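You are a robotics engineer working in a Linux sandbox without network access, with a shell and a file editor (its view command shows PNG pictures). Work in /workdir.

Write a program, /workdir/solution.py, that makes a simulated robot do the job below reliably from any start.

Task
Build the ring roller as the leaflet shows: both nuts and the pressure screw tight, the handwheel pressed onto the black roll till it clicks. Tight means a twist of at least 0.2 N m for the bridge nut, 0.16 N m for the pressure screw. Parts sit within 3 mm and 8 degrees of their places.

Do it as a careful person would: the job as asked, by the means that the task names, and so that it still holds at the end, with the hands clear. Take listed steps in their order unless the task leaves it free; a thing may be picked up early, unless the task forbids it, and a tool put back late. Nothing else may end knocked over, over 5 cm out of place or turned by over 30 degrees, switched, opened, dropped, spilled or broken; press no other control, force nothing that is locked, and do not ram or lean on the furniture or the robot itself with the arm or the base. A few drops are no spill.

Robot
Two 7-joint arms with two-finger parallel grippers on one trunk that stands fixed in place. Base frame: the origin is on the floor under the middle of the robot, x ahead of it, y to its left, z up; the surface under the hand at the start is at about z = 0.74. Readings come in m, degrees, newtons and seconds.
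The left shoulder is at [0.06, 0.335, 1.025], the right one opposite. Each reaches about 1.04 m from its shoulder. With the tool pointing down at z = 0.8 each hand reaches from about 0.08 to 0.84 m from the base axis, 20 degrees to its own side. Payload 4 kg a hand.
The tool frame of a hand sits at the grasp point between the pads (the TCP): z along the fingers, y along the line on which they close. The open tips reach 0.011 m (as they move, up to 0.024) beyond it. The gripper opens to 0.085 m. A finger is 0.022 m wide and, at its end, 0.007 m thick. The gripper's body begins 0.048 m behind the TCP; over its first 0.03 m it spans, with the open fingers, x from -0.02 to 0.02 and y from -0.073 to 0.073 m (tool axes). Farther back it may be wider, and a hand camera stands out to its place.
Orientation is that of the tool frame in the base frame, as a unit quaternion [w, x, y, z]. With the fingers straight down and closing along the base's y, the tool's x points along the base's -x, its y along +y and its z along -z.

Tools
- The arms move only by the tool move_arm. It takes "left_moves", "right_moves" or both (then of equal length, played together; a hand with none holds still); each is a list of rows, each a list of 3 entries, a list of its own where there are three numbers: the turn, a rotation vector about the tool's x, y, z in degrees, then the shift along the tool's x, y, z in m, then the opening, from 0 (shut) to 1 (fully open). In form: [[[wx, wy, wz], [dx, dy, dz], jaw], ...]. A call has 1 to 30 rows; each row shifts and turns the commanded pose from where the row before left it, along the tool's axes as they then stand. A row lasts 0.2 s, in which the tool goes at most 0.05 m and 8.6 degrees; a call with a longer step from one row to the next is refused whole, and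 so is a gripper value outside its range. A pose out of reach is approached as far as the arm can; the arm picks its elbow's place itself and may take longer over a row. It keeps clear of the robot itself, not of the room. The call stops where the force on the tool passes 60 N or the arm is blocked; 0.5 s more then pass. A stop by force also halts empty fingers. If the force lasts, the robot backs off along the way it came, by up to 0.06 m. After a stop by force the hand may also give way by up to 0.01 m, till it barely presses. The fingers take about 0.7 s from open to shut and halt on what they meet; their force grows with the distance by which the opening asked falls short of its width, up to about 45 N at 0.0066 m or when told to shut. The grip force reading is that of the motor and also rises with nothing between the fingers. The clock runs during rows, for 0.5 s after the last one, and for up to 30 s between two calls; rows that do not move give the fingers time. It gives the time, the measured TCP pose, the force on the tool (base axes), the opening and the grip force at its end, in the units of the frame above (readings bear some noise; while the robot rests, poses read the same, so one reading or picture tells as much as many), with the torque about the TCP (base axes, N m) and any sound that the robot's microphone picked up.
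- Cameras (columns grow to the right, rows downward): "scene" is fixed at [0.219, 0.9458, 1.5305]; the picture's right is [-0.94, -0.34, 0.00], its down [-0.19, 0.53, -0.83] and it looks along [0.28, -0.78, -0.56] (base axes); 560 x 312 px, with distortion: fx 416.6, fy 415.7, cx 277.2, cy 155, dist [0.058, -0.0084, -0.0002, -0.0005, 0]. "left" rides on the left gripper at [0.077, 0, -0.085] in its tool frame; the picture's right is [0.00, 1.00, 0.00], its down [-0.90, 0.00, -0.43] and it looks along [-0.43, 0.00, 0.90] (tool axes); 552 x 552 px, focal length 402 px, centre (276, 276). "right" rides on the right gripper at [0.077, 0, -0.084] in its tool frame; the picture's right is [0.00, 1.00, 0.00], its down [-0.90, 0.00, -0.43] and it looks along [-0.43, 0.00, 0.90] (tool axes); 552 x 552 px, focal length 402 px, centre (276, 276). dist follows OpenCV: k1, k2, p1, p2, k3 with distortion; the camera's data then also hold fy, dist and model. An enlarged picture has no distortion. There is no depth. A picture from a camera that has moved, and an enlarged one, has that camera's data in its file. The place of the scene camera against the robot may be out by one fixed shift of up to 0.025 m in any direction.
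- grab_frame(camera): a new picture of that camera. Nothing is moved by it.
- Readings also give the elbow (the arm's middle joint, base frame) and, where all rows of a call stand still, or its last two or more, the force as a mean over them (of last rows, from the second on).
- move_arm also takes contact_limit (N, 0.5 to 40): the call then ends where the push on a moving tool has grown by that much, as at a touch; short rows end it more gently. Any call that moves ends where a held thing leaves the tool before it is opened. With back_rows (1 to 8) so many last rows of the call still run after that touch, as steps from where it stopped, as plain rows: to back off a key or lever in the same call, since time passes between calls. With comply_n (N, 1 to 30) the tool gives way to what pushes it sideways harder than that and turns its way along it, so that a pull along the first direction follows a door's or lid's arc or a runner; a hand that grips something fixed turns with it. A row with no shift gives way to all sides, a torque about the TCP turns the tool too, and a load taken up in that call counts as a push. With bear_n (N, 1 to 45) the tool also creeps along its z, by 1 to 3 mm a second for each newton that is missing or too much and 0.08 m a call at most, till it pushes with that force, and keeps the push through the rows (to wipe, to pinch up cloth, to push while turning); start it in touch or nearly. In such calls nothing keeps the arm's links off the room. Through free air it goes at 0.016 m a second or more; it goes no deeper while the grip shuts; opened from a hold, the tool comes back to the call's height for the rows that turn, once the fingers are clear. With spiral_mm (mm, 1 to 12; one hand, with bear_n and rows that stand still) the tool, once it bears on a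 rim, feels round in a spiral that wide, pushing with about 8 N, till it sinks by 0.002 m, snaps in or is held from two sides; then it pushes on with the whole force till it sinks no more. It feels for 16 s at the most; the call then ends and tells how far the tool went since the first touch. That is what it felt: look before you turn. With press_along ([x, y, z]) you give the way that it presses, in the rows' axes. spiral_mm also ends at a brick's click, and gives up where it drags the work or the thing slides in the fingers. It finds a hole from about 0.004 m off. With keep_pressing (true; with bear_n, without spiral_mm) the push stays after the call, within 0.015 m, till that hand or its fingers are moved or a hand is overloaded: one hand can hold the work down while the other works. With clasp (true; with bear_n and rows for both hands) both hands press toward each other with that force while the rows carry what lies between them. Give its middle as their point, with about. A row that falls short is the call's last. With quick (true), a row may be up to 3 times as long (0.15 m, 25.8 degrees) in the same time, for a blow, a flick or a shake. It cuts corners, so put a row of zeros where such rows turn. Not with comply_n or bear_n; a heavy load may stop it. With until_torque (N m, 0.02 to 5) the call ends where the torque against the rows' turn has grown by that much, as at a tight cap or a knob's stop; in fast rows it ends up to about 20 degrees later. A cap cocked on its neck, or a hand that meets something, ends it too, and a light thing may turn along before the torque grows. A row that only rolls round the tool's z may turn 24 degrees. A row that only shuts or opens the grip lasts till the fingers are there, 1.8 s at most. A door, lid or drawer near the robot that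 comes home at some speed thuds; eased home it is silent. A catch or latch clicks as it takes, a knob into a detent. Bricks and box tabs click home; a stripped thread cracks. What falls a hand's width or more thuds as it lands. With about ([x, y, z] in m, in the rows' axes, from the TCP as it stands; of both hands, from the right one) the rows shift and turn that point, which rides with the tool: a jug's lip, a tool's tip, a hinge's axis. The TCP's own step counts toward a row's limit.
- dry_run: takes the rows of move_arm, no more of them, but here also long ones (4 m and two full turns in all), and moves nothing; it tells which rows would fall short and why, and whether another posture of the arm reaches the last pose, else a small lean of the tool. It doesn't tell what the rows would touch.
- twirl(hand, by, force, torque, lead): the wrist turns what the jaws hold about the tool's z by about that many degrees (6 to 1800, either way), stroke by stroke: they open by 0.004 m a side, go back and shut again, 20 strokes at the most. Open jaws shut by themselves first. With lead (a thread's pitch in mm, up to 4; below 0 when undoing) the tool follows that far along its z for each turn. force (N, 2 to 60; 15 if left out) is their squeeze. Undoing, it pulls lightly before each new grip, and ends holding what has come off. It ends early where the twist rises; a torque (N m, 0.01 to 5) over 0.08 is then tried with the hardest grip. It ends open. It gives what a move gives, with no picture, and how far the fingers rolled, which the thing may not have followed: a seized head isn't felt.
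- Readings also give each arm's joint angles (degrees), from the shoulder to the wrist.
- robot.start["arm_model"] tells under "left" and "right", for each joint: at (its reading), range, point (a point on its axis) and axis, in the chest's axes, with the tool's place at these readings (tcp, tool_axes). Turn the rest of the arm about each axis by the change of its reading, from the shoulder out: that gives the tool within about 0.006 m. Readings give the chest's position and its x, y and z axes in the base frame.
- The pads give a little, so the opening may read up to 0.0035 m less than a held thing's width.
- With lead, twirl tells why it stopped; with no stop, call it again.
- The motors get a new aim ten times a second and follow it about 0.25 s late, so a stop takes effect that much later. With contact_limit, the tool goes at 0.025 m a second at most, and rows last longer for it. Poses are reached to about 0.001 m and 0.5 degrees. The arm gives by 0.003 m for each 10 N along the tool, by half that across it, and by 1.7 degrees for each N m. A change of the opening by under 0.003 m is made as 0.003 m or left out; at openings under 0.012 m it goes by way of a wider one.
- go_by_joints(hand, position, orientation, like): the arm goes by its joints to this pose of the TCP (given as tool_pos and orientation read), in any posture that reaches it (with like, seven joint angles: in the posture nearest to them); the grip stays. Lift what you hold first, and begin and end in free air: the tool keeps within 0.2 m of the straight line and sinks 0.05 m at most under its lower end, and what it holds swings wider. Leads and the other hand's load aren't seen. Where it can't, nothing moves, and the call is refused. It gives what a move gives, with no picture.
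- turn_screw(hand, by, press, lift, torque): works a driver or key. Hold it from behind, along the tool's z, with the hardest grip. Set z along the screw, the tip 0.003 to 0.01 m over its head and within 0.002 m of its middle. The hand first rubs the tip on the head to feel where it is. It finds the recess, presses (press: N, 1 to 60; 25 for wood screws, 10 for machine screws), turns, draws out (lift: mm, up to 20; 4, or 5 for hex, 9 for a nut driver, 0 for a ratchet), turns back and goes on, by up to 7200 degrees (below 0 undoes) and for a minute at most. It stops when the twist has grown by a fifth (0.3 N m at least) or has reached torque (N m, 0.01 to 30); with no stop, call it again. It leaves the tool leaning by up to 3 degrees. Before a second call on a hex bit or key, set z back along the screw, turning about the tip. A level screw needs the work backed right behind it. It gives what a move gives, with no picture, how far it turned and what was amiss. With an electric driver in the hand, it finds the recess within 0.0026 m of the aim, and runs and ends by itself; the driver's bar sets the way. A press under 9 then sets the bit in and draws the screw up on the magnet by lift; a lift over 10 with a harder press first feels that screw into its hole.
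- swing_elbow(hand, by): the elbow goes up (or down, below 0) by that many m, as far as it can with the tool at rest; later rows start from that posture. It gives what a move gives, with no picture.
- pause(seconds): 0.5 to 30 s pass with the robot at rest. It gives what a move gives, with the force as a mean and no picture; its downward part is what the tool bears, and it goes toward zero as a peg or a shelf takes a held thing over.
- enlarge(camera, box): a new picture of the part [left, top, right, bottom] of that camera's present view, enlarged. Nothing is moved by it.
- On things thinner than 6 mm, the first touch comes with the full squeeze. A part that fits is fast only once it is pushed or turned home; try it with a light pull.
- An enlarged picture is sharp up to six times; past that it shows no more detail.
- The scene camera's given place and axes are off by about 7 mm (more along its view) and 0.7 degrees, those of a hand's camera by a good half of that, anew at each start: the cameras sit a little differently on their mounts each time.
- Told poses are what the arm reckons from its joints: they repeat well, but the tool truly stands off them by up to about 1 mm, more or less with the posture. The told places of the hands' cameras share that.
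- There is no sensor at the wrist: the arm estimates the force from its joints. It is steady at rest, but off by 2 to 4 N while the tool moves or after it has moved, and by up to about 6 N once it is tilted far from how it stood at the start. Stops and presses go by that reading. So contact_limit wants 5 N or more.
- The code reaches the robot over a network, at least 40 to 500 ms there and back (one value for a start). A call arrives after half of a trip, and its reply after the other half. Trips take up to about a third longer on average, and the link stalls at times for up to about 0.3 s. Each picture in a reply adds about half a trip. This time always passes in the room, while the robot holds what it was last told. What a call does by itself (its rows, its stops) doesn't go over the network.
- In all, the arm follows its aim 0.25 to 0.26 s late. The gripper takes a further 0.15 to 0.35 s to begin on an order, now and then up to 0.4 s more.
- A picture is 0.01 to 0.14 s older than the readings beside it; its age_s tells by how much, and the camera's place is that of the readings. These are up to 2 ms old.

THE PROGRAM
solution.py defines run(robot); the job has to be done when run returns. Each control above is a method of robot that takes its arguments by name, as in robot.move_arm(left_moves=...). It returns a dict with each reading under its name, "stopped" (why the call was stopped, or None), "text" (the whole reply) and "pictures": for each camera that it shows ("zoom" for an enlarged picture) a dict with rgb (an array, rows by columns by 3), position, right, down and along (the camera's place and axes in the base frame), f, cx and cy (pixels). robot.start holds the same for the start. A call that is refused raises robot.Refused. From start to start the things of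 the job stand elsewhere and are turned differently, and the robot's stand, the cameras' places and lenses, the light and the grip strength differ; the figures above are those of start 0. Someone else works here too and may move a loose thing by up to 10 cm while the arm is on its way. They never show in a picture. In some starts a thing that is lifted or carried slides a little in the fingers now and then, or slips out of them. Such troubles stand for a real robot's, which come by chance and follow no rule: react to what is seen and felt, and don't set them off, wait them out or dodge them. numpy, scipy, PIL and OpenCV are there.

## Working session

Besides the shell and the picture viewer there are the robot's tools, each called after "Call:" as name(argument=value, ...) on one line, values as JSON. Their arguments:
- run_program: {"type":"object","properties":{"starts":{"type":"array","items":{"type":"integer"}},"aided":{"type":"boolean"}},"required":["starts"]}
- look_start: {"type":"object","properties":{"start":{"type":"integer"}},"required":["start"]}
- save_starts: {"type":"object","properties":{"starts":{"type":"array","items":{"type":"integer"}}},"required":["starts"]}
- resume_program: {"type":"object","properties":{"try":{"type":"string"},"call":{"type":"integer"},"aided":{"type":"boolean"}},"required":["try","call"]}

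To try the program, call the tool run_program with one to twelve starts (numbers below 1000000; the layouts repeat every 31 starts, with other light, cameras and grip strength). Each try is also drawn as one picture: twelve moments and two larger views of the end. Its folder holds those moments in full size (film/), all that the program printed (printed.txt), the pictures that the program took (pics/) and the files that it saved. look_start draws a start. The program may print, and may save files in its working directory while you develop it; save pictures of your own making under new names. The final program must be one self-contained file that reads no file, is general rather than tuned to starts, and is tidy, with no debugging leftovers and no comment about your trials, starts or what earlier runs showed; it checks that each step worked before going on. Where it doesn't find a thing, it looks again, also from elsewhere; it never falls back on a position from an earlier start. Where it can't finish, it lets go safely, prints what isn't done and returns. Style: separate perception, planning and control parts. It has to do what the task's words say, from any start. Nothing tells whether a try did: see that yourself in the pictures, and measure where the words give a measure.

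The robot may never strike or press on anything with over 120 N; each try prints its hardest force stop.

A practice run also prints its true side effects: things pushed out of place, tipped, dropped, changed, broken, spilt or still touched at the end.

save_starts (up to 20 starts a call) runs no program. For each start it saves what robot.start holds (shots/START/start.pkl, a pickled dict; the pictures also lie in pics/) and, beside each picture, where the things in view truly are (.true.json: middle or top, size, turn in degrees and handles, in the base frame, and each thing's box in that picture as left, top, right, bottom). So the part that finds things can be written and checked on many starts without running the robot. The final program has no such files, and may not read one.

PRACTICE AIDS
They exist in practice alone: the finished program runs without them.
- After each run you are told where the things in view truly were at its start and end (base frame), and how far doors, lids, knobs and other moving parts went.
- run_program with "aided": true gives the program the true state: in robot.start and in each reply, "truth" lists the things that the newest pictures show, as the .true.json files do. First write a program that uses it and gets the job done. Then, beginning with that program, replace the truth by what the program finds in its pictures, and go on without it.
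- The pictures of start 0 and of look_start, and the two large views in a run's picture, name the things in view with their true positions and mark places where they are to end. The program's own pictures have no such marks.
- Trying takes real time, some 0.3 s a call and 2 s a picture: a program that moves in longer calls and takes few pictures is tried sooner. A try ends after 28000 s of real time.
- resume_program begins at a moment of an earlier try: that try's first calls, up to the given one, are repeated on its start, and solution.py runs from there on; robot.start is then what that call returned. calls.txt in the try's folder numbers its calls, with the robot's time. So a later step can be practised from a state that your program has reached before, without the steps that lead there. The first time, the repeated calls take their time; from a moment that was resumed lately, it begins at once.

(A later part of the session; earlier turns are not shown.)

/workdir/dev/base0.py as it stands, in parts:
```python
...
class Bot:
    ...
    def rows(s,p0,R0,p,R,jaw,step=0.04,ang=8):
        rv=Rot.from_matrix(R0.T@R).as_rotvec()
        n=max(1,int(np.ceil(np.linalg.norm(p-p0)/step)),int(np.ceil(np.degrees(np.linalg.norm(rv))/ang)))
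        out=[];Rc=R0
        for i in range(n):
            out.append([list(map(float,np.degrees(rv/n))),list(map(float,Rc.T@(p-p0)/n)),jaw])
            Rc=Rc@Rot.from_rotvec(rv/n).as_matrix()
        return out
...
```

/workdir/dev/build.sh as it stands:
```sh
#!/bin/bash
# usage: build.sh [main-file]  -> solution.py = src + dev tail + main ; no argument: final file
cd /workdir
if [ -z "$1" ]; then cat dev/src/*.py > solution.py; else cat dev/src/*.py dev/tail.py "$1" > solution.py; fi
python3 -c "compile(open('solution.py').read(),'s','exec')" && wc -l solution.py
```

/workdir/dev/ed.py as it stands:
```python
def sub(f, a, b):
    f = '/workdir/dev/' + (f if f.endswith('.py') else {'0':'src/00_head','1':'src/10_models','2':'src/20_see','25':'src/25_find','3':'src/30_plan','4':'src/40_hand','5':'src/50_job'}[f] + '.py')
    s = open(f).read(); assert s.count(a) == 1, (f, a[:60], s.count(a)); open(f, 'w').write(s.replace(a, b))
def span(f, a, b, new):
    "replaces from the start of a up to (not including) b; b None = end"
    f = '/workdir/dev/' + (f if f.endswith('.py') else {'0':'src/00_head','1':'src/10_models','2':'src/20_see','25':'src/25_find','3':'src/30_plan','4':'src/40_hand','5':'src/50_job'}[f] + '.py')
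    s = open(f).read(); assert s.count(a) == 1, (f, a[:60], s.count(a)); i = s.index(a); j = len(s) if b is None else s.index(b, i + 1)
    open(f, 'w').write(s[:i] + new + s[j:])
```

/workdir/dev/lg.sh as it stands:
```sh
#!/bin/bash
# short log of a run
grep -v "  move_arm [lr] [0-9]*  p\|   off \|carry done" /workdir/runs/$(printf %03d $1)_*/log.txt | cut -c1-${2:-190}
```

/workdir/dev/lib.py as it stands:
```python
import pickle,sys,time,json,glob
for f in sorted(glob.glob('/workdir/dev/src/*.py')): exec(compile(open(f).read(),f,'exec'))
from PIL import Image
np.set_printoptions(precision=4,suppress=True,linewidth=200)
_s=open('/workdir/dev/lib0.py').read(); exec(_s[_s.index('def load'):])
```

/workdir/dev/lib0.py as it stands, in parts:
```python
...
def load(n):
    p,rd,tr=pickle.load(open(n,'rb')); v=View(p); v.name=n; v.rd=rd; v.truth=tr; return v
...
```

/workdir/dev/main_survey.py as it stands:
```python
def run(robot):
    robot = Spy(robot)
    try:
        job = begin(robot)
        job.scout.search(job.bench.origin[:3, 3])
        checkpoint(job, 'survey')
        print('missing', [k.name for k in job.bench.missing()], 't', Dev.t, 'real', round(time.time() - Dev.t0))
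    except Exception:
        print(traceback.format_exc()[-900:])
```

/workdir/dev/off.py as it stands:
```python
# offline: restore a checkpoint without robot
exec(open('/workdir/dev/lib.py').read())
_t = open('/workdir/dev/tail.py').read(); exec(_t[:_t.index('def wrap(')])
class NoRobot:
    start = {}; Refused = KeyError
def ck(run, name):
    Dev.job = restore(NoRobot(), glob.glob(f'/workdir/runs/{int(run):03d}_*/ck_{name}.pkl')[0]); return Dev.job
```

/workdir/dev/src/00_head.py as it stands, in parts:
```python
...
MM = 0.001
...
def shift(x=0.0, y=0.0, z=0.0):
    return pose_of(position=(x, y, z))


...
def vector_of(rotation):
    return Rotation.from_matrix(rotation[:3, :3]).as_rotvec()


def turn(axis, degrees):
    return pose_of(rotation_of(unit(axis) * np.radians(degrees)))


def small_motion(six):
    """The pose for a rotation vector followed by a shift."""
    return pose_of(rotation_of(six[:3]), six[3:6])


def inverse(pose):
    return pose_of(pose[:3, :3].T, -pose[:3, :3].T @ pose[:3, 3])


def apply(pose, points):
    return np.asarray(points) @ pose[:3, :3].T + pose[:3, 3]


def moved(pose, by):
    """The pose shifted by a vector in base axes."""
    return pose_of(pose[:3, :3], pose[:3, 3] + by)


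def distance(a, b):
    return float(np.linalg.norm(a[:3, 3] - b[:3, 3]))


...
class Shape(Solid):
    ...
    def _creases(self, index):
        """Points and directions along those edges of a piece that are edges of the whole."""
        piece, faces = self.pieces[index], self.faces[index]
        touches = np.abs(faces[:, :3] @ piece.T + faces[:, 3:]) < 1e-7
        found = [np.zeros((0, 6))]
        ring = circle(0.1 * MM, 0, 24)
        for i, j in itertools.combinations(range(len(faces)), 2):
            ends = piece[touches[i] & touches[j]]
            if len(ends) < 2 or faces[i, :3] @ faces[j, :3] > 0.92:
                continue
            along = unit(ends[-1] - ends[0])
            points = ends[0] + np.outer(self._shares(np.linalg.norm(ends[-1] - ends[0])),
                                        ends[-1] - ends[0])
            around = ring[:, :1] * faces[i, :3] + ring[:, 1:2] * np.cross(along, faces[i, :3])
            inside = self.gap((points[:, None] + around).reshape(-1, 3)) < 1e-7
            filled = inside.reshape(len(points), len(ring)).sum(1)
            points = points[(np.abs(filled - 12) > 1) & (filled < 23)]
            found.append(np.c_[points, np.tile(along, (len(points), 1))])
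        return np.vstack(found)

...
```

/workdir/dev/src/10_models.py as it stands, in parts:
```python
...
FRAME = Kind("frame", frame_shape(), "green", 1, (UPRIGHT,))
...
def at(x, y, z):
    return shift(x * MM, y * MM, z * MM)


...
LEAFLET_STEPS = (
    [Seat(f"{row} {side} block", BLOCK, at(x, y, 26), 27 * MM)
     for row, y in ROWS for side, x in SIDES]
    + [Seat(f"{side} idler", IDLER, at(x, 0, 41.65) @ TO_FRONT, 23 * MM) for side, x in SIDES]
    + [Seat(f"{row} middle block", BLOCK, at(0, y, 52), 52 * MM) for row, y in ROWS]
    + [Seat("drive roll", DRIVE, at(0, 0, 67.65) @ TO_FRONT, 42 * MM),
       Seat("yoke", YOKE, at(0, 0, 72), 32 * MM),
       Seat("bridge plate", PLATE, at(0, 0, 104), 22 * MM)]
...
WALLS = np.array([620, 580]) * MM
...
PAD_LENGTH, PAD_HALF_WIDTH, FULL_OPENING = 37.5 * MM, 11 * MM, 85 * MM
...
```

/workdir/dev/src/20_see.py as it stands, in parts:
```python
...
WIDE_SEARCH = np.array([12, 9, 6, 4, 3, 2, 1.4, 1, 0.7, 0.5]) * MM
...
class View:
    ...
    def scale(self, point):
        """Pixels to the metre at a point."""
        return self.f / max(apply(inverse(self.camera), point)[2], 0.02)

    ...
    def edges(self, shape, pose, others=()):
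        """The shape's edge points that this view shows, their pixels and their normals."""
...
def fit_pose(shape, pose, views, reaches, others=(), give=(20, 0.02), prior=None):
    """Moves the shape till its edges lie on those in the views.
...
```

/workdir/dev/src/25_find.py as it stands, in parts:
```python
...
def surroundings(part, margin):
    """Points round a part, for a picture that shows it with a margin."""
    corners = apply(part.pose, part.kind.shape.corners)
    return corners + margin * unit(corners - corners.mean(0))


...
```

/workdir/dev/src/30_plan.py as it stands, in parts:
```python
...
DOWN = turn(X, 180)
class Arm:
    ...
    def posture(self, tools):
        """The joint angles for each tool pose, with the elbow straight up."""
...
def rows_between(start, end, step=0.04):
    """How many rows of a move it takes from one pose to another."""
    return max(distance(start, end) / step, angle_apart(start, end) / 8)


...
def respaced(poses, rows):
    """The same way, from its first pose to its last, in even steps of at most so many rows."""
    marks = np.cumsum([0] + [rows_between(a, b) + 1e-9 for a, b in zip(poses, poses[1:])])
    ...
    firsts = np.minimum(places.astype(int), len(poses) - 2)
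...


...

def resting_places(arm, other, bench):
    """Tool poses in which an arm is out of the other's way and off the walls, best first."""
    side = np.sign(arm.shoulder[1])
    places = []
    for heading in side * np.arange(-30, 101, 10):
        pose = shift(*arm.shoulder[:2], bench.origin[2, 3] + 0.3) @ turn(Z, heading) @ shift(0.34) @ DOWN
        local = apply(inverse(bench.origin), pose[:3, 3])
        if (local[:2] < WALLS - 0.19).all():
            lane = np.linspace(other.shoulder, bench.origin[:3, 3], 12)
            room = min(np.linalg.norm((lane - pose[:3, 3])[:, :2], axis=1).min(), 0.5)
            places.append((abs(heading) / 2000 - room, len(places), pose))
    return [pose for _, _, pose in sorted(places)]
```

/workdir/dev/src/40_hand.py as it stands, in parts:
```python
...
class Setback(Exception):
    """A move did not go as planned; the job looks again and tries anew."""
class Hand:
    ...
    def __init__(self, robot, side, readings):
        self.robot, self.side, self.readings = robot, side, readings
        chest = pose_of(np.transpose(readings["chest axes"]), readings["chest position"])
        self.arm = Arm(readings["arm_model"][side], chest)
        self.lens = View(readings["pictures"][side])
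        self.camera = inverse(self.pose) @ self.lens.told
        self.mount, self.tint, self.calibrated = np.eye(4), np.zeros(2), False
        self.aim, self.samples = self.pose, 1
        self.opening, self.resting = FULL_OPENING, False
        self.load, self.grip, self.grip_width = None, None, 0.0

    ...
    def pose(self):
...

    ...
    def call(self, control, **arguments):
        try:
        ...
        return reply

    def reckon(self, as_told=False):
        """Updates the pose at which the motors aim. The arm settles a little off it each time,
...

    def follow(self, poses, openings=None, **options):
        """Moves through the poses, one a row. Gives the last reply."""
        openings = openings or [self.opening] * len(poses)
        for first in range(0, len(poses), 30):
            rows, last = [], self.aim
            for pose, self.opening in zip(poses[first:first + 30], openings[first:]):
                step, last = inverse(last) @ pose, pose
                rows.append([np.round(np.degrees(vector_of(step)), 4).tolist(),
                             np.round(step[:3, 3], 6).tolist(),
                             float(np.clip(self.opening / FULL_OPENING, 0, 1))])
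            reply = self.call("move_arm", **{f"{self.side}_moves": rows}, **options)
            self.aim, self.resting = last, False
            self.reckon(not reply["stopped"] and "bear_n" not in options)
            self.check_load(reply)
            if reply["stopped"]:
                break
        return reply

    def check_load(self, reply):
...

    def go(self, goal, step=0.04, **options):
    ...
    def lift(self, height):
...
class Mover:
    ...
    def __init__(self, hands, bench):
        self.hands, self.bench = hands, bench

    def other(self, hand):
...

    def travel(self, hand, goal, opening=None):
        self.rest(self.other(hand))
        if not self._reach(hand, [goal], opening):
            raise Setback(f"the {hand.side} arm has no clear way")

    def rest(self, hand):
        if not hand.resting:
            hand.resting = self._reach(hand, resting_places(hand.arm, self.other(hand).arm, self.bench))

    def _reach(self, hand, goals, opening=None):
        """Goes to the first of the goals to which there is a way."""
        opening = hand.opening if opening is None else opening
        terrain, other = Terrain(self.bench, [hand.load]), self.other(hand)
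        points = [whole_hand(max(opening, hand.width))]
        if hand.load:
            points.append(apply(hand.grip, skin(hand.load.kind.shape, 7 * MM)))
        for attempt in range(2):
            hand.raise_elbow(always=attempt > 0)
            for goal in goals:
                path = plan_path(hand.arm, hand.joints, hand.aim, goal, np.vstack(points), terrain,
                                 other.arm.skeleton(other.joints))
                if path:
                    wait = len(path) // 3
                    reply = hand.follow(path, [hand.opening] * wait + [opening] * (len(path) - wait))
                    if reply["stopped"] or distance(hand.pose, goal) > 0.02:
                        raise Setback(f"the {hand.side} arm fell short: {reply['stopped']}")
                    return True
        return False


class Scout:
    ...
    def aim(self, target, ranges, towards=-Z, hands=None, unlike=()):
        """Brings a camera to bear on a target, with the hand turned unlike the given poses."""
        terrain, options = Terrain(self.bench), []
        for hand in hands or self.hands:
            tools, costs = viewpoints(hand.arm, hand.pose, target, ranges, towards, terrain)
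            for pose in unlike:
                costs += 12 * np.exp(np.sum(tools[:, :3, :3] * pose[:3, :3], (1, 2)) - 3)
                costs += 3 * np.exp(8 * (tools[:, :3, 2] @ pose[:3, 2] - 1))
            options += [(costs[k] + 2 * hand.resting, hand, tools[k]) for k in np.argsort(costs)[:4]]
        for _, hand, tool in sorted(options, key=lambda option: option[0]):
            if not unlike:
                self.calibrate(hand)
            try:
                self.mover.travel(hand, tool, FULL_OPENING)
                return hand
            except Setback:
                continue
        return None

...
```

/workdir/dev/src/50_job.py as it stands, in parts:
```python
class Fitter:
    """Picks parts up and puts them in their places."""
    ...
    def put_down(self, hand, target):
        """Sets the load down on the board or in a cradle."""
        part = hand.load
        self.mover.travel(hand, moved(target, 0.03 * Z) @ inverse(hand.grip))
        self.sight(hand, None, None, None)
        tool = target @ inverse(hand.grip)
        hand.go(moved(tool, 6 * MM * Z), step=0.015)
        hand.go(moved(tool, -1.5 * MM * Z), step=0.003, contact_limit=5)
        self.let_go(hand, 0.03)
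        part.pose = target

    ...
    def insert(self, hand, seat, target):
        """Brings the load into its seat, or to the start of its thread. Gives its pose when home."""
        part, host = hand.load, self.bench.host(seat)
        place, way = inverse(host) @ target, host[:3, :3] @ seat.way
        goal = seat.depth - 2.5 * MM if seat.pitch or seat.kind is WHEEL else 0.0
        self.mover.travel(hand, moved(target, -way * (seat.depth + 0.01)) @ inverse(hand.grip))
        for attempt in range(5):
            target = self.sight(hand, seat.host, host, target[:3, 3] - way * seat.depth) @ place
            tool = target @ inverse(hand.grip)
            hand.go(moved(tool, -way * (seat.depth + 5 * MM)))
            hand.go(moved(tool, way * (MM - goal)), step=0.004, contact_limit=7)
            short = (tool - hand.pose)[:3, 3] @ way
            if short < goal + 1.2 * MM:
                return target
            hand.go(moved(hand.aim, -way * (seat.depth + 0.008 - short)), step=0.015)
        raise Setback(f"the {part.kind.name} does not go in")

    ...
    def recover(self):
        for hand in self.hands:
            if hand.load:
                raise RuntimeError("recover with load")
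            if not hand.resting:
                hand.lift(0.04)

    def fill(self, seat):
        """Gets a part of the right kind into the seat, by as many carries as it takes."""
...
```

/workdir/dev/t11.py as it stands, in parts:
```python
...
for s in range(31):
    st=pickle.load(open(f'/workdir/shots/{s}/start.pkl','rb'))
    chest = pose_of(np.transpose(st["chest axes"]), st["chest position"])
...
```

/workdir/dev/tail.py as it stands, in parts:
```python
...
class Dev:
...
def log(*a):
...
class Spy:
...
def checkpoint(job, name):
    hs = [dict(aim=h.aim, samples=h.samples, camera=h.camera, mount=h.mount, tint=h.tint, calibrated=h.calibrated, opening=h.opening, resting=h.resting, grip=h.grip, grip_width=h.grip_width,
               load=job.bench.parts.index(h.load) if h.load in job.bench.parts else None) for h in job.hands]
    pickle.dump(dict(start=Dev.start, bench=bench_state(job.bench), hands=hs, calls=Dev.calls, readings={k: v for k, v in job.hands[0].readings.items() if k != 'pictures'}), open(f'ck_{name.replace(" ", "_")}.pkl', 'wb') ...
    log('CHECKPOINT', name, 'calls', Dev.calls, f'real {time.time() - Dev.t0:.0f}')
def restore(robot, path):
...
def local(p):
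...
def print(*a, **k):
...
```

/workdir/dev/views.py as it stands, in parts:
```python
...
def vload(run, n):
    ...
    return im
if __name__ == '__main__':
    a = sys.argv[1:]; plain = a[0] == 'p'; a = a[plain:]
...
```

View /workdir/dev/m1.png

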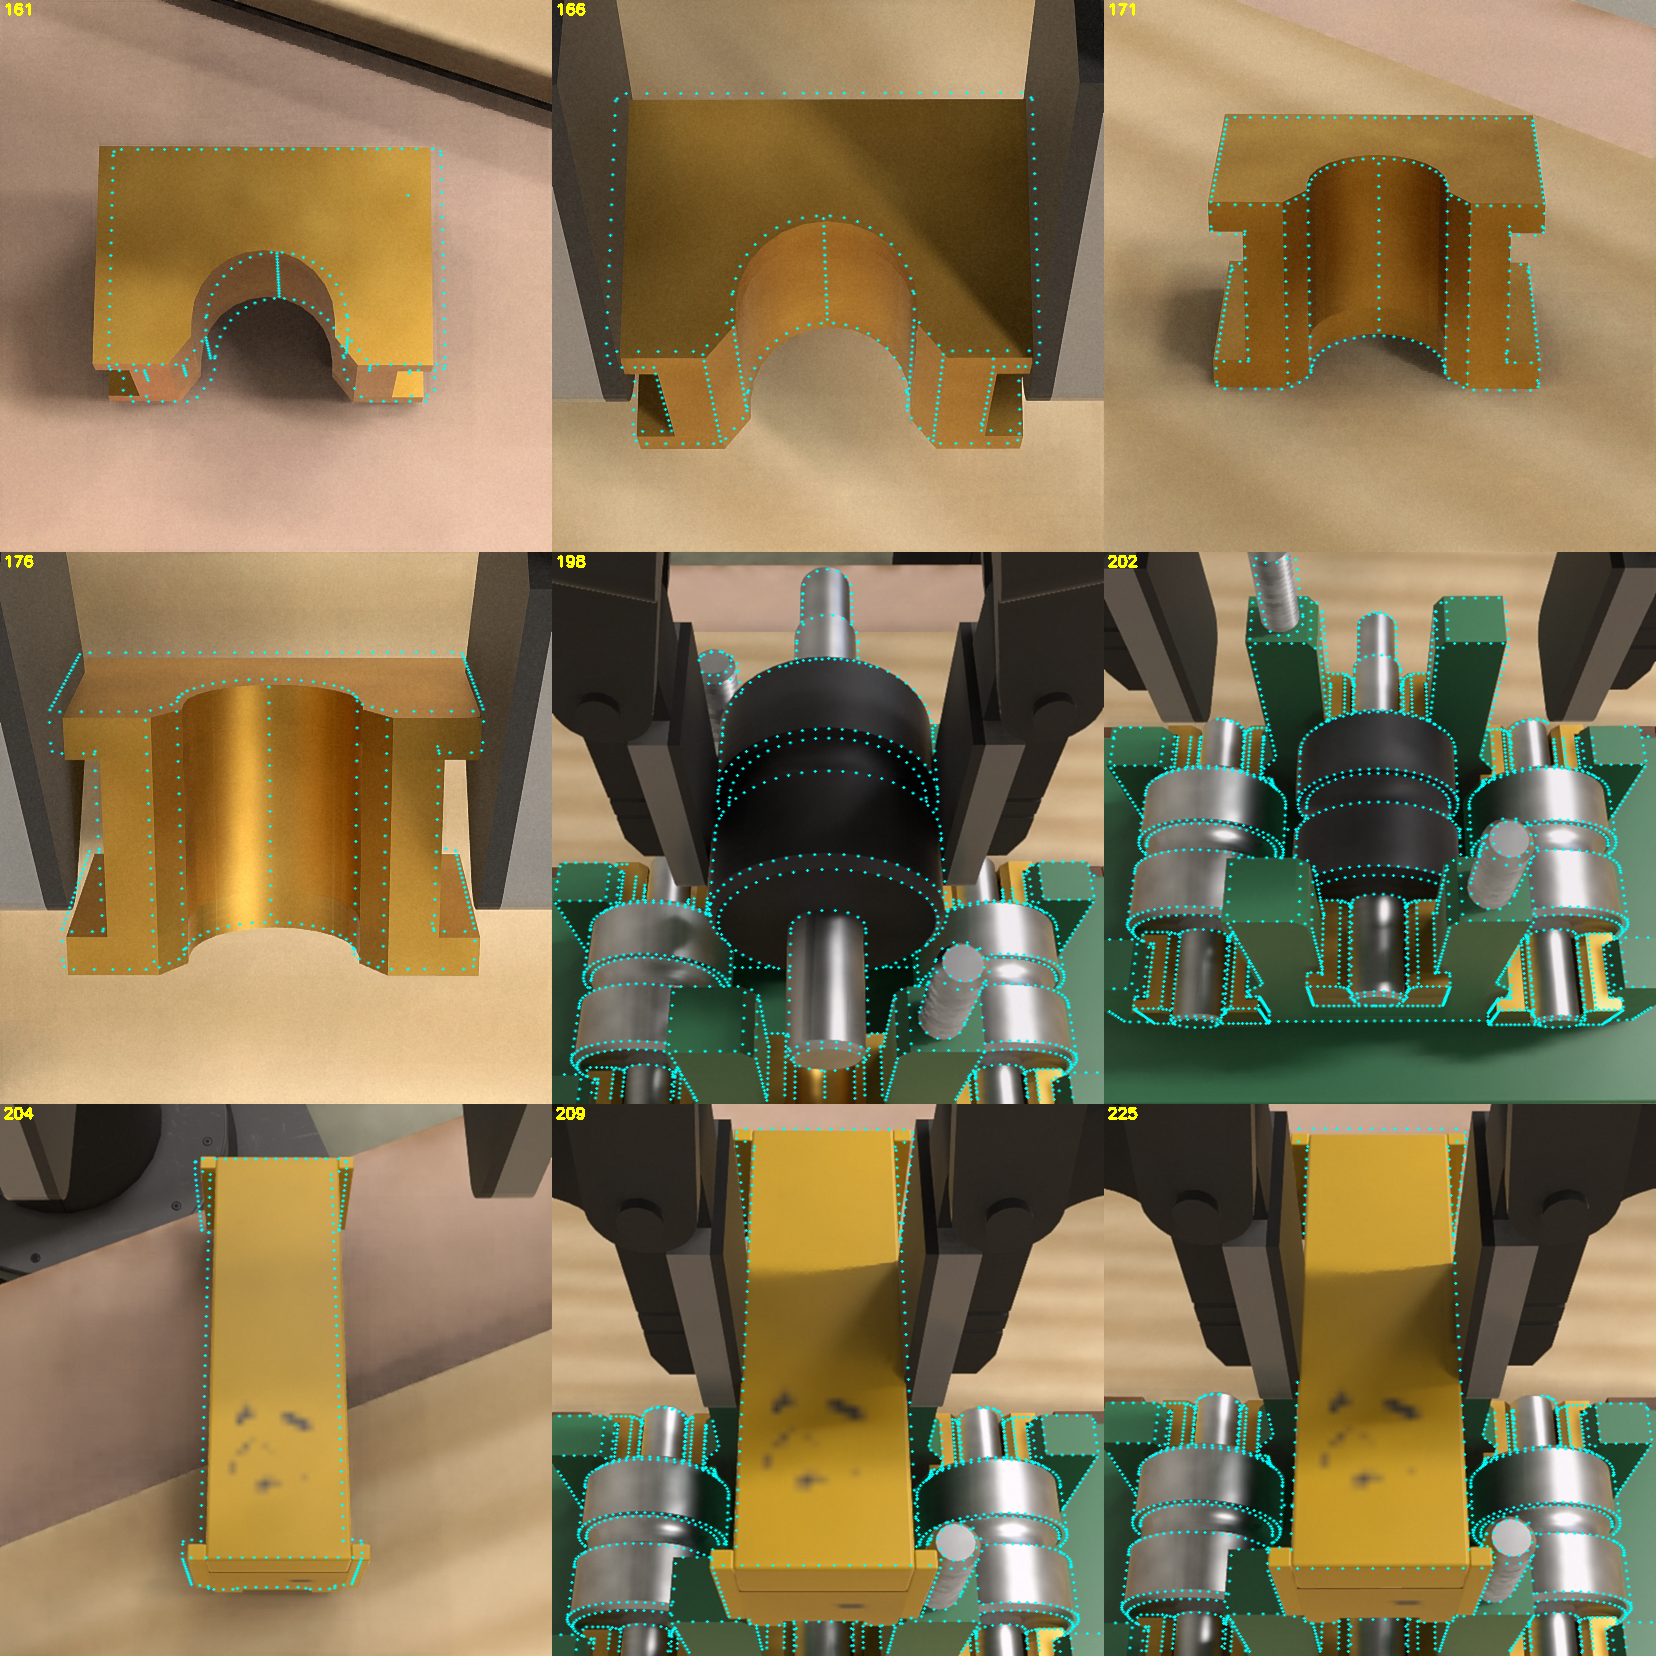

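```bash
cd /workdir && cat > dev/t13.py <<'EOF'
exec(open('/workdir/dev/views.py').read().split("if __name__")[0])
print({tuple(sorted(k for k in pickle.load(open(f'/workdir/shots/{s}/start.pkl','rb'))['pictures'][c] if k in('dist','fy'))) for s in range(31) for c in ('left','right')})
print([round(pickle.load(open(f'/workdir/shots/{s}/start.pkl','rb'))['pictures']['left']['f']) for s in range(31)])
def cal(views, pose, focal):
    S=[]
    for view in views:
        others=[(p.kind.shape,p.pose) for p in view.bench.parts] if view.bench else []
        seen,sc = fit_pose(FRAME.shape, pose, [view], WIDE_SEARCH, others,give=(3, 0.012))
        points, pixels, normals = view.edges(FRAME.shape, seen,others)
        S.append((view, points, pixels, normals / view.scale(pose[:3, 3]) / MM))
    loose = np.r_[np.tile([0.03] * 3 + [0.02] * 3, 2), np.tile([0.003] * 3 + [0.0012] * 3, len(views)), focal]
    def misses(values):
        mount, motion, *slacks = (small_motion(six) for six in values[:-1].reshape(-1, 6))
        return np.concatenate([values / loose] + [
            np.sum(((view.pixels(apply(inverse(view.told @ mount @ slack) @ pose @ motion, points))-view.centre)*(1+values[-1])+view.centre - pixels) * normals, 1)
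            for slack, (view, points, pixels, normals) in zip(slacks, S)])
    r = least_squares(misses, np.zeros(len(loose)), x_scale=MM, max_nfev=12); v=r.x
    print('mount',np.degrees(v[:3]),v[3:6]*1000,'frame',(pose@small_motion(v[6:12]))[:3,3]*1000,'eps',v[-1],'cost',r.cost)
    print(np.round(v[12:-1].reshape(-1,6)*[57.3,57.3,57.3,1e3,1e3,1e3],2))
O=vload(9,54).bench.origin
for names in ([(8,3),(8,5),(8,7),(8,10),(9,54),(9,63),(9,81),(11,92),(11,107),(11,122),(11,133),(12,191),(12,202)],[(12,n) for n in (137,138,141,143,144,151,159)]+[(11,n) for n in (136,138,140,142,149,153)]):
    vs=[]
    for r,n in names:
        try: vs.append(vload(r,n))
        except IndexError: pass
    print([(v.n,round(v.f/v.scale(O[:3,3]),2)) for v in vs])
    for f in (1e-6,.03): cal(vs,O,f)
EOF
python3 dev/t13.py
```

```text
{()}
[402, 402, 402, 402, 402, 402, 402, 402, 402, 402, 402, 402, 402, 402, 402, 402, 402, 402, 402, 402, 402, 402, 402, 402, 402, 402, 402, 402, 402, 402, 402]
[(3, np.float64(0.33)), (5, np.float64(0.33)), (7, np.float64(0.32)), (10, np.float64(0.32)), (54, np.float64(0.21)), (63, np.float64(0.23)), (81, np.float64(0.19)), (92, np.float64(0.22)), (107, np.float64(0.2)), (122, np.float64(0.21)), (133, np.float64(0.21)), (191, np.float64(0.26)), (202, np.float64(0.25))]
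mount [ 0.6729 -0.3764  0.2298] [ 1.621   2.2509 -3.6118] frame [ 600.1038 -156.7061  750.3758] eps -3.2188371445361596e-10 cost 3.752852095300012
[[-0.01 -0.03  0.04  0.46  0.31 -0.68]
 [ 0.14 -0.02  0.02 -0.01  0.24 -0.  ]
 [ 0.03 -0.05  0.02 -0.2   0.16 -0.62]
 [ 0.02  0.06  0.04 -0.23  0.31 -0.33]
 [ 0.01  0.09 -0.02 -0.17 -0.17 -0.14]
 [ 0.    0.1  -0.02 -0.09 -0.03 -0.23]
 [-0.06  0.05 -0.   -0.1  -0.06  0.4 ]
 [ 0.   -0.05 -0.02 -0.01 -0.07 -0.09]
 [-0.02 -0.02 -0.02  0.05 -0.11  0.25]
 [-0.07  0.   -0.04  0.1  -0.21  0.29]
 [-0.02  0.04  0.02 -0.   -0.01  0.41]
 [-0.01 -0.09  0.01  0.22 -0.19  0.53]
 [-0.01 -0.09 -0.01 -0.01 -0.16  0.2 ]]
mount [ 0.665  -0.3761  0.2286] [ 1.6135  2.2119 -3.3708] frame [ 600.0899 -156.7088  750.3502] eps -0.0010737958354324418 cost 3.5798424928011663
[[-0.02 -0.03  0.03  0.45  0.29 -0.61]
 [ 0.13 -0.02  0.01 -0.01  0.21  0.06]
 [ 0.03 -0.05  0.02 -0.17  0.14 -0.56]
 [ 0.02  0.06  0.04 -0.22  0.27 -0.27]
 [ 0.01  0.09 -0.03 -0.18 -0.17 -0.14]
 [ 0.    0.1  -0.01 -0.09 -0.02 -0.24]
 [-0.05  0.05 -0.01 -0.09 -0.03  0.36]
 [ 0.   -0.05 -0.02 -0.02 -0.07 -0.11]
 [-0.01 -0.02 -0.02  0.05 -0.08  0.2 ]
 [-0.06  0.01 -0.04  0.1  -0.19  0.25]
 [-0.02  0.04  0.02  0.    0.01  0.37]
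 [-0.01 -0.09  0.01  0.21 -0.18  0.51]
 [-0.02 -0.08 -0.01 -0.02 -0.15  0.18]]
[(138, np.float64(0.32)), (141, np.float64(0.3)), (144, np.float64(0.32)), (151, np.float64(0.26)), (159, np.float64(0.28)), (136, np.float64(0.33)), (138, np.float64(0.32)), (140, np.float64(0.32)), (142, np.float64(0.32)), (149, np.float64(0.26)), (153, np.float64(0.27))]
mount [-0.3584  0.3784  0.0347] [-2.2709  1.6771 -9.3352] frame [ 600.7875 -157.1768  751.0225] eps -2.4774819652137247e-10 cost 3.49947704546226
[[ 0.07 -0.03  0.03  0.17  0.53 -0.6 ]
 [-0.1   0.06  0.06 -0.41 -0.22  0.71]
 [-0.02 -0.01 -0.13  0.02  0.04 -0.7 ]
 [-0.06  0.01 -0.01  0.13 -0.22  0.1 ]
 [-0.01 -0.02  0.    0.15 -0.07  0.4 ]
 [-0.   -0.06  0.07 -0.07  0.06 -0.49]
 [ 0.08 -0.04  0.01  0.03  0.3  -0.63]
 [-0.03  0.02 -0.01 -0.04 -0.08 -0.07]
 [ 0.09  0.08  0.02  0.59  0.05  0.2 ]
 [-0.03  0.01 -0.04 -0.34 -0.24  0.52]
 [-0.   -0.01 -0.01 -0.23 -0.15  0.52]]
mount [-0.3647  0.3758  0.0396] [-2.2601  1.6426 -9.1291] frame [ 600.7868 -157.1781  750.9991] eps -0.0007887267347109813 cost 3.4016951027968876
[[ 0.06 -0.03  0.03  0.18  0.51 -0.58]
 [-0.1   0.05  0.06 -0.41 -0.23  0.71]
 [-0.02 -0.02 -0.13  0.03  0.04 -0.69]
 [-0.05  0.01 -0.01  0.14 -0.19  0.07]
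 [-0.01 -0.01  0.    0.14 -0.06  0.38]
 [-0.01 -0.06  0.07 -0.07  0.05 -0.46]
 [ 0.08 -0.04  0.01  0.04  0.28 -0.61]
 [-0.02  0.02 -0.01 -0.06 -0.08 -0.05]
 [ 0.09  0.08  0.02  0.59  0.04  0.21]
 [-0.02  0.01 -0.04 -0.34 -0.22  0.49]
 [-0.   -0.01 -0.01 -0.24 -0.14  0.5 ]]
```

```bash
cd /workdir && python3 - <<'EOF'
exec(open('dev/ed.py').read())
sub('0', "(np.abs(filled - 12) > 1)", "(np.abs(filled - 12) > 2)")
sub('1', 'at(0, 0, 72), 32 * MM', 'at(0, 0, 73.6), 31 * MM')
sub('5', "if short < goal + 1.2 * MM:", "if short < goal + 3 * MM:")
sub('5', "hand.go(moved(tool, 6 * MM * Z), step=0.015)", "hand.go(moved(tool, 8 * MM * Z), step=0.015)")
span('4', "            rows, last = [], self.aim\n", "            self.check_load(reply)", '''            rows, way = [], [self.aim] + list(poses[first:first + 30])
            for last, pose, self.opening in zip(way, way[1:], openings[first:]):
                step = inverse(last) @ pose
                rows.append([np.round(np.degrees(vector_of(step)), 4).tolist(),
                             np.round(step[:3, 3], 6).tolist(),
                             float(np.clip(self.opening / FULL_OPENING, 0, 1))])
            reply = self.call("move_arm", **{f"{self.side}_moves": rows}, **options)
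            self.aim, self.resting = way[-1], False
            if reply["stopped"]:
                self.aim = min(respaced(way, 0.005), key=lambda pose: rows_between(pose, self.pose))
            self.reckon("bear_n" not in options)
''')
EOF
cat > dev/main_res.py <<'EOF'
CK = '/workdir/runs/012_start0/ck_8.pkl'
UPTO = 11
def screw_home(self, hand, seat, target):
    checkpoint(self, 'nut_on'); log('nut at', local(hand.pose @ hand.grip)); hand.view(surroundings(hand.load, .03))
    raise RuntimeError('stop')
Fitter.screw_home = screw_home
def run(robot):
    robot = Spy(robot)
    try:
        Dev.job = job = restore(robot, CK)
        for k, seat in enumerate(LEAFLET_STEPS[:12]):
            if not any(p.seat is seat for p in job.bench.parts):
                job.fill(seat); checkpoint(job, f'{k}')
    except Exception:
        print(traceback.format_exc()[-300:])
EOF
dev/build.sh dev/main_res.py
```

```text
1940 solution.py
```

Call:
resume_program(try="012_start0", call=202, aided=true)

```text
start 0: the program ran to its end; ended at 460 s after 26 calls; force stops 0; side effects: none; picture: runs/013_start0/film.png
truly, at the start (base frame, m): bearing block middle [0.701, -0.031, 0.76], turned 165.0 degrees; bearing block middle [0.482, 0.045, 0.76], turned 115.0 degrees; bearing block middle [0.764, 0.094, 0.749], turned 109.0 degrees; bearing block middle [0.618, 0.092, 0.76], turned 11.0 degrees; bearing block middle [0.687, 0.132, 0.76], turned -90.0 degrees; bearing block middle [0.531, 0.065, 0.76], turned 121.0 degrees; idler roll middle [0.659, -0.352, 0.774], turned -90.0 degrees; idler roll middle [0.659, -0.432, 0.774], turned -90.0 degrees; drive roll middle [0.65, -0.512, 0.774], turned -90.0 degrees; pressure yoke middle [0.406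, 0.027, 0.76], turned -112.0 degrees; bridge plate middle [0.434, 0.167, 0.758], turned 93.0 degrees; bridge nut middle [0.575, 0.262, 0.761], turned 17.0 degrees; bridge nut middle [0.526, 0.195, 0.761], turned -27.0 degrees; handwheel middle [0.51, -0.527, 0.779], turned -90.0 degrees; screw stand middle [0.504, -0.351, 0.763], turned -90.0 degrees; roller frame middle [0.6, -0.157, 0.813], turned -90.0 degrees
truly, at the end (base frame, m): bearing block middle [0.569, -0.2, 0.786], turned -90.0 degrees; bearing block middle [0.631, -0.2, 0.786], turned 90.0 degrees; bearing block middle [0.454, -0.035, 0.759], turned 146.0 degrees; bearing block middle [0.57, -0.113, 0.786], turned 90.0 degrees; bearing block middle [0.631, -0.157, 0.812], turned -90.0 degrees; bearing block middle [0.631, -0.113, 0.786], turned 90.0 degrees; idler roll middle [0.6, -0.2, 0.791], turned -90.0 degrees; idler roll middle [0.601, -0.113, 0.791], turned -90.0 degrees; pressure yoke middle [0.6, -0.157, 0.834], turned -90.0 degrees; bridge plate middle [0.434, 0.167, 0.758], turned 93.0 degrees; bridge nut middle [0.575, 0.261, 0.761], turned 17.0 degrees; bridge nut middle [0.526, 0.195, 0.761], turned -27.0 degrees; handwheel middle [0.511, -0.527, 0.779], turned -90.0 degrees; roller frame middle [0.6, -0.157, 0.813], turned -90.0 degrees; roller kitting board middle [0.575, -0.157, 0.758], turned -90.0 degrees
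yoke: the right arm fell short: None
bridge plate: the right arm has no clear way
bridge plate: the right arm has no clear way
bridge plate: the right arm has no clear way
bridge plate: the right arm has no clear way
bridge plate: the right arm has no clear way
bridge plate: the right arm has no clear way
bridge plate: the right arm has no clear way
Traceback (most recent call last):
  File "solution.py", line 1938, in run
    job.fill(seat); checkpoint(job, f'{k}')
    ~~~~~~~~^^^^^^
  File "solution.py", line 1829, in fill
    raise RuntimeError("gave up")
RuntimeError: gave up
```

```bash
cd /workdir; dev/lg.sh 13; ls runs/013*/
```

```text
[202 0s] LEG yoke right cost 0.6 w 24 from [-181.34 -193.49   -5.33] z[-0.06 -0.15  0.99] x[ 0.93 -0.37 -0.  ] to yoke tilts 9 0
[203 420s] PRINT yoke: the right arm fell short: None
[204 421s] LEG yoke right cost 0.6 w 24 from [-181.34 -193.49   -5.33] z[-0.06 -0.15  0.99] x[ 0.93 -0.37 -0.  ] to yoke tilts 9 0
[206 423s] locate v206 0.82 yoke moved [0.92 0.72 2.37] 0.7d | truth pressure yoke d[-0.82 -0.46  1.01] tilt 10/9 (0.1s)
[207 427s]     move_arm r 7 {'contact_limit': 9} p [0.4005, 0.028, 0.7873] F [1.4, -0.2, 0.4] T [0.07, 0.32, -0.11] w 0.0399 q [ 68  44  24 100 -12  36 -62]  
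[211 434s] locate_in_hand v211 0.82 tool-d [-0.02  0.06  0.07] [ 0.5  -0.49  0.28] (0.0s)
[211 434s] locate_host v211 0.75 frame d [0.27 0.17 0.41] [-0.04 -0.02 -0.02] (0.1s)
[213 438s]     move_arm r 10 {'contact_limit': 7} p [0.6003, -0.1566, 0.8646] F [-0.6, 0.6, -4.1] T [-0.01, 0.02, 0.0] w 0.024 q [ 26  44  16  76 -12  61  -9]  
[215 441s] locate_host v215 0.74 frame d [0.33 0.61 0.61] [ 0.07 -0.04 -0.02] (0.2s)
[215 441s] locate_seated v215 0.66 d [-0.09  0.15 -0.23] 1.2d (0.0s)
[215 441s] CHECKPOINT 9 calls 215 real 295
[215 441s] LEG bridge plate right cost 2.4 w 58 from [-322.93 -166.86    1.55] z[0. 0. 1.] x[-1.   -0.06  0.  ] to bridge plate tilts 0 0
[216 443s]     swing_elbow r 0 {'by': 0.25} p [0.5995, -0.1565, 0.9156] F [-1.2, 1.6, -1.9] T [-0.11, -0.25, -0.15] w 0.0411 q [ 27  41  16  72 -11  68 -10]  {'right hand out of reach, appro
[216 443s] PRINT bridge plate: the right arm has no clear way
[217 444s] LEG bridge plate right cost 2.4 w 58 from [-322.93 -166.86    1.55] z[0. 0. 1.] x[-1.   -0.06  0.  ] to bridge plate tilts 0 0
[218 446s]     swing_elbow r 0 {'by': 0.25} p [0.5999, -0.156, 0.9555] F [-1.0, -0.6, -0.8] T [0.18, -0.11, -0.27] w 0.0411 q [ 26  39  16  68 -10  74 -11]  {'right hand out of reach, approa
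[218 446s] PRINT bridge plate: the right arm has no clear way
[219 447s] LEG bridge plate right cost 2.4 w 58 from [-322.93 -166.86    1.55] z[0. 0. 1.] x[-1.   -0.06  0.  ] to bridge plate tilts 0 0
[220 449s]     swing_elbow r 0 {'by': 0.25} p [0.5997, -0.1557, 0.9953] F [-0.5, 1.1, 0.1] T [0.02, 0.13, -0.29] w 0.0411 q [ 26  38  16  63 -10  80 -11]  {'right hand out of reach, approach
[220 449s] PRINT bridge plate: the right arm has no clear way
[221 450s] LEG bridge plate right cost 2.4 w 58 from [-322.93 -166.86    1.55] z[0. 0. 1.] x[-1.   -0.06  0.  ] to bridge plate tilts 0 0
[222 451s]     swing_elbow r 0 {'by': 0.25} p [0.6001, -0.156, 1.0359] F [-1.7, 1.0, -1.3] T [0.08, -0.11, -0.17] w 0.0411 q [ 26  37  17  57  -9  87 -12]  {'right hand out of reach, approac
[222 451s] PRINT bridge plate: the right arm has no clear way
[223 453s] LEG bridge plate right cost 2.4 w 58 from [-322.93 -166.86    1.55] z[0. 0. 1.] x[-1.   -0.06  0.  ] to bridge plate tilts 0 0
[224 454s]     swing_elbow r 0 {'by': 0.25} p [0.5995, -0.1561, 1.0753] F [-0.1, 1.3, -1.2] T [0.02, 0.1, -0.01] w 0.0411 q [ 25  37  16  50  -9  94 -12]  {'right hand out of reach, approach
[224 454s] PRINT bridge plate: the right arm has no clear way
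[225 455s] LEG bridge plate right cost 2.4 w 58 from [-322.93 -166.86    1.55] z[0. 0. 1.] x[-1.   -0.06  0.  ] to bridge plate tilts 0 0
[226 457s]     swing_elbow r 0 {'by': 0.25} p [0.6001, -0.1557, 1.1156] F [0.2, 0.2, -1.1] T [0.05, 0.08, -0.13] w 0.0411 q [ 24  38  16  40 -10 103 -13]  {'right hand out of reach, approach
[226 457s] PRINT bridge plate: the right arm has no clear way
[227 458s] LEG bridge plate right cost 2.4 w 58 from [-322.93 -166.86    1.55] z[0. 0. 1.] x[-1.   -0.06  0.  ] to bridge plate tilts 0 0
[227 458s] PRINT bridge plate: the right arm has no clear way
[228 460s] PRINT Traceback (most recent call last):
  File "solution.py", line 1938, in run
    job.fill(seat); checkpoint(job, f'{k}')
    ~~~~~~~~^^^^^^
  File "solution.py", line 1829, in fill
    raise RuntimeError("gave up")
RuntimeError: gave up

calls.txt
ck_9.pkl
film
film.png
log.txt
pics
printed.txt
solution.py
v0206.pkl
v0211.pkl
v0215.pkl
```

View /workdir/runs/013_start0/film.png

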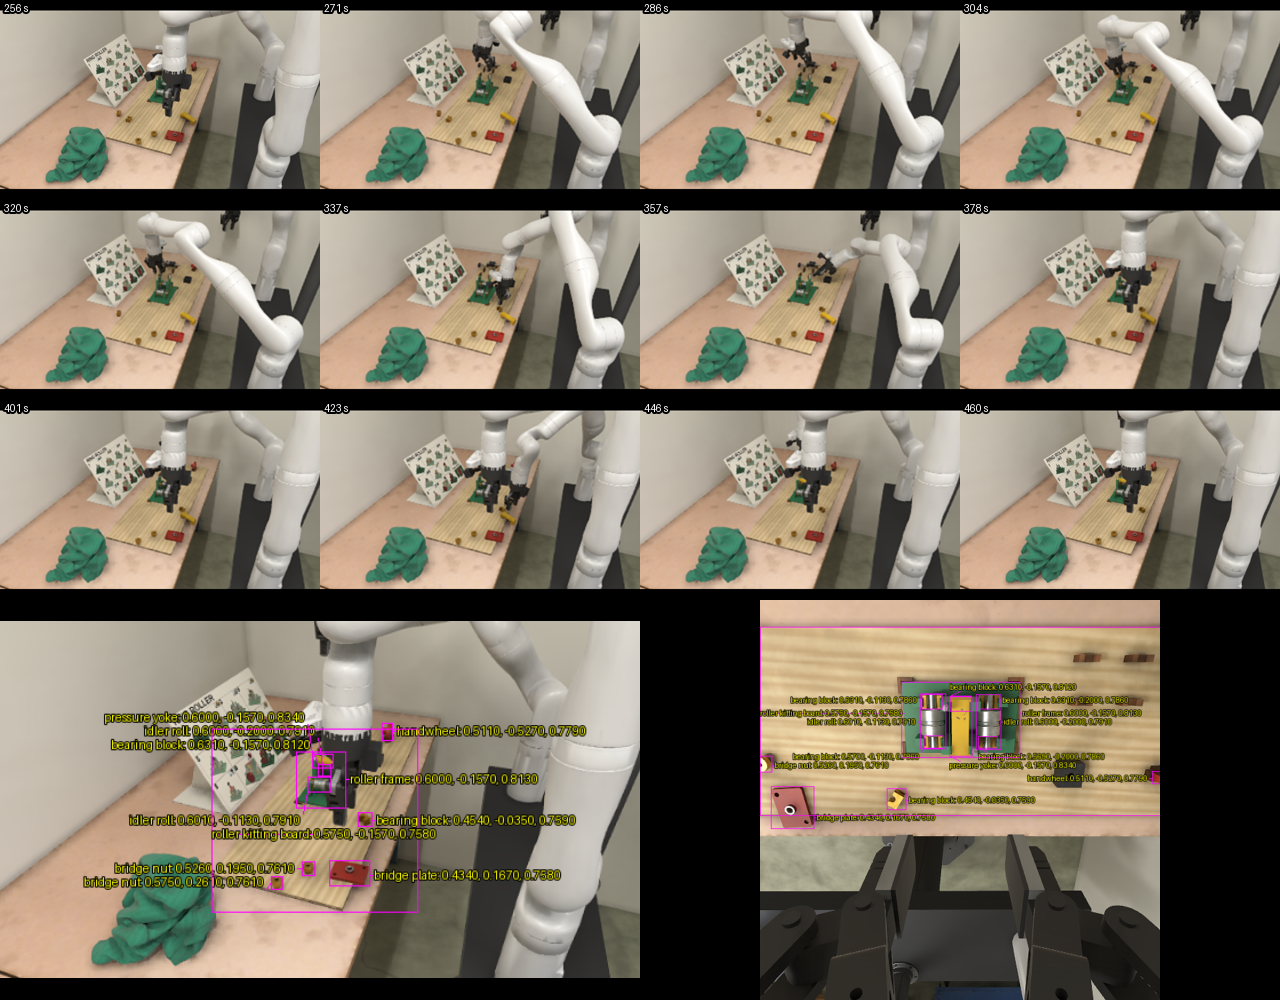

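```bash
cd /workdir && paste <(sed -n '125,205p' runs/012_start0/calls.txt | cut -c1-60) <(sed -n '125,205p' runs/013_start0/calls.txt | cut -c1-160) | awk 'NR%3==0'; head -3 runs/013_start0/log.txt | cut -c1-250
```

```text
127 245.6 s move_arm	127 245.6 s move_arm
130 250.8 s move_arm	130 250.8 s move_arm
133 256.2 s enlarge	133 256.2 s enlarge
136 266.2 s grab_frame	136 266.2 s grab_frame
139 273.9 s swing_elbow	139 273.9 s swing_elbow
142 284.8 s move_arm	142 284.8 s move_arm
145 292.8 s move_arm	145 292.8 s move_arm
148 299.0 s move_arm	148 299.0 s move_arm
151 304.2 s enlarge	151 304.2 s enlarge
154 311.4 s move_arm	154 311.4 s move_arm
157 317.2 s move_arm	157 317.2 s move_arm
160 325.4 s move_arm	160 325.4 s move_arm
163 331.4 s move_arm	163 331.4 s move_arm
166 336.6 s enlarge	166 336.9 s enlarge
169 341.8 s move_arm	169 341.5 s move_arm
172 349.4 s move_arm	172 349.2 s move_arm
175 357.8 s move_arm	175 357.2 s move_arm
178 361.2 s move_arm	178 360.7 s move_arm
181 373.9 s move_arm	181 373.8 s move_arm
184 379.6 s move_arm	184 379.6 s move_arm
187 384.2 s enlarge	187 384.1 s enlarge
190 392.2 s move_arm	190 391.1 s move_arm
193 397.4 s enlarge	193 396.3 s enlarge
196 405.3 s move_arm	196 404.2 s move_arm
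199 411.0 s move_arm	199 410.0 s move_arm
202 417.0 s enlarge	202 416.3 s enlarge
205 425.2 s move_arm	205 422.9 s move_arm
[202 0s] LEG yoke right cost 0.6 w 24 from [-181.34 -193.49   -5.33] z[-0.06 -0.15  0.99] x[ 0.93 -0.37 -0.  ] to yoke tilts 9 0
[203 420s]     move_arm r 9  p [0.3898, 0.0305, 0.8812] F [0.2, -0.4, -0.1] T [0.06, 0.17, -0.06] w 0.05 q [ 72  34  29  96  -9  50 -64]  
[203 420s] PRINT yoke: the right arm fell short: None
```

```bash
cd /workdir
python3 - <<'EOF'
exec(open('dev/ed.py').read())
span('3', "def resting_places", None, '''def lane_of(arm, joints, goal):
    """Points in the room that an arm sweeps on its way to a tool pose."""
    return np.vstack([arm.skeleton(step) for step in np.linspace(joints, arm.posture(goal), 6)])


def resting_places(arm, lane, bench):
    """Tool poses in which an arm is out of the other's lane and off the walls, best first."""
    places = []
    for heading in np.sign(arm.shoulder[1]) * np.arange(-30, 111, 10):
        pose = shift(*arm.shoulder[:2], bench.origin[2, 3] + 0.3) @ turn(Z, heading) @ shift(0.36) @ DOWN
        if (apply(inverse(bench.origin), pose[:3, 3])[:2] < WALLS - 0.19).all():
            skeleton = arm.skeleton(arm.posture(pose))
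            room = min(cdist(skeleton, lane).min(), 0.4) + min(distance(pose, bench.origin), 0.7) / 4
            places.append((abs(heading) / 2000 - room, len(places), pose))
    return [pose for _, _, pose in sorted(places)]
''')
span('4', "    def travel(self, hand", "    def _reach", '''    def travel(self, hand, goal, opening=None):
        other, lane = self.other(hand), lane_of(hand.arm, hand.joints, goal)
        if cdist(other.arm.skeleton(other.joints), lane).min() < 0.25:
            self._reach(other, resting_places(other.arm, lane, self.bench))
        if not self._reach(hand, [goal], opening):
            raise Setback(f"the {hand.side} arm has no clear way")
        self.active = hand

''')
sub('4', "self.hands, self.bench = hands, bench\n", "self.hands, self.bench, self.active = hands, bench, None\n")
sub('4', "2 * hand.resting", "2 * (hand is not self.mover.active)")
sub('4', "self.opening, self.resting = FULL_OPENING, False", "self.opening = FULL_OPENING")
sub('4', "self.aim, self.resting = way[-1], False", "self.aim = way[-1]")
sub('5', '''            if not hand.resting:
                hand.lift(0.04)
''', '')
sub('tail.py', "resting=h.resting, ", "")
EOF
dev/build.sh dev/main_survey.py
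```

```text
1934 solution.py
```

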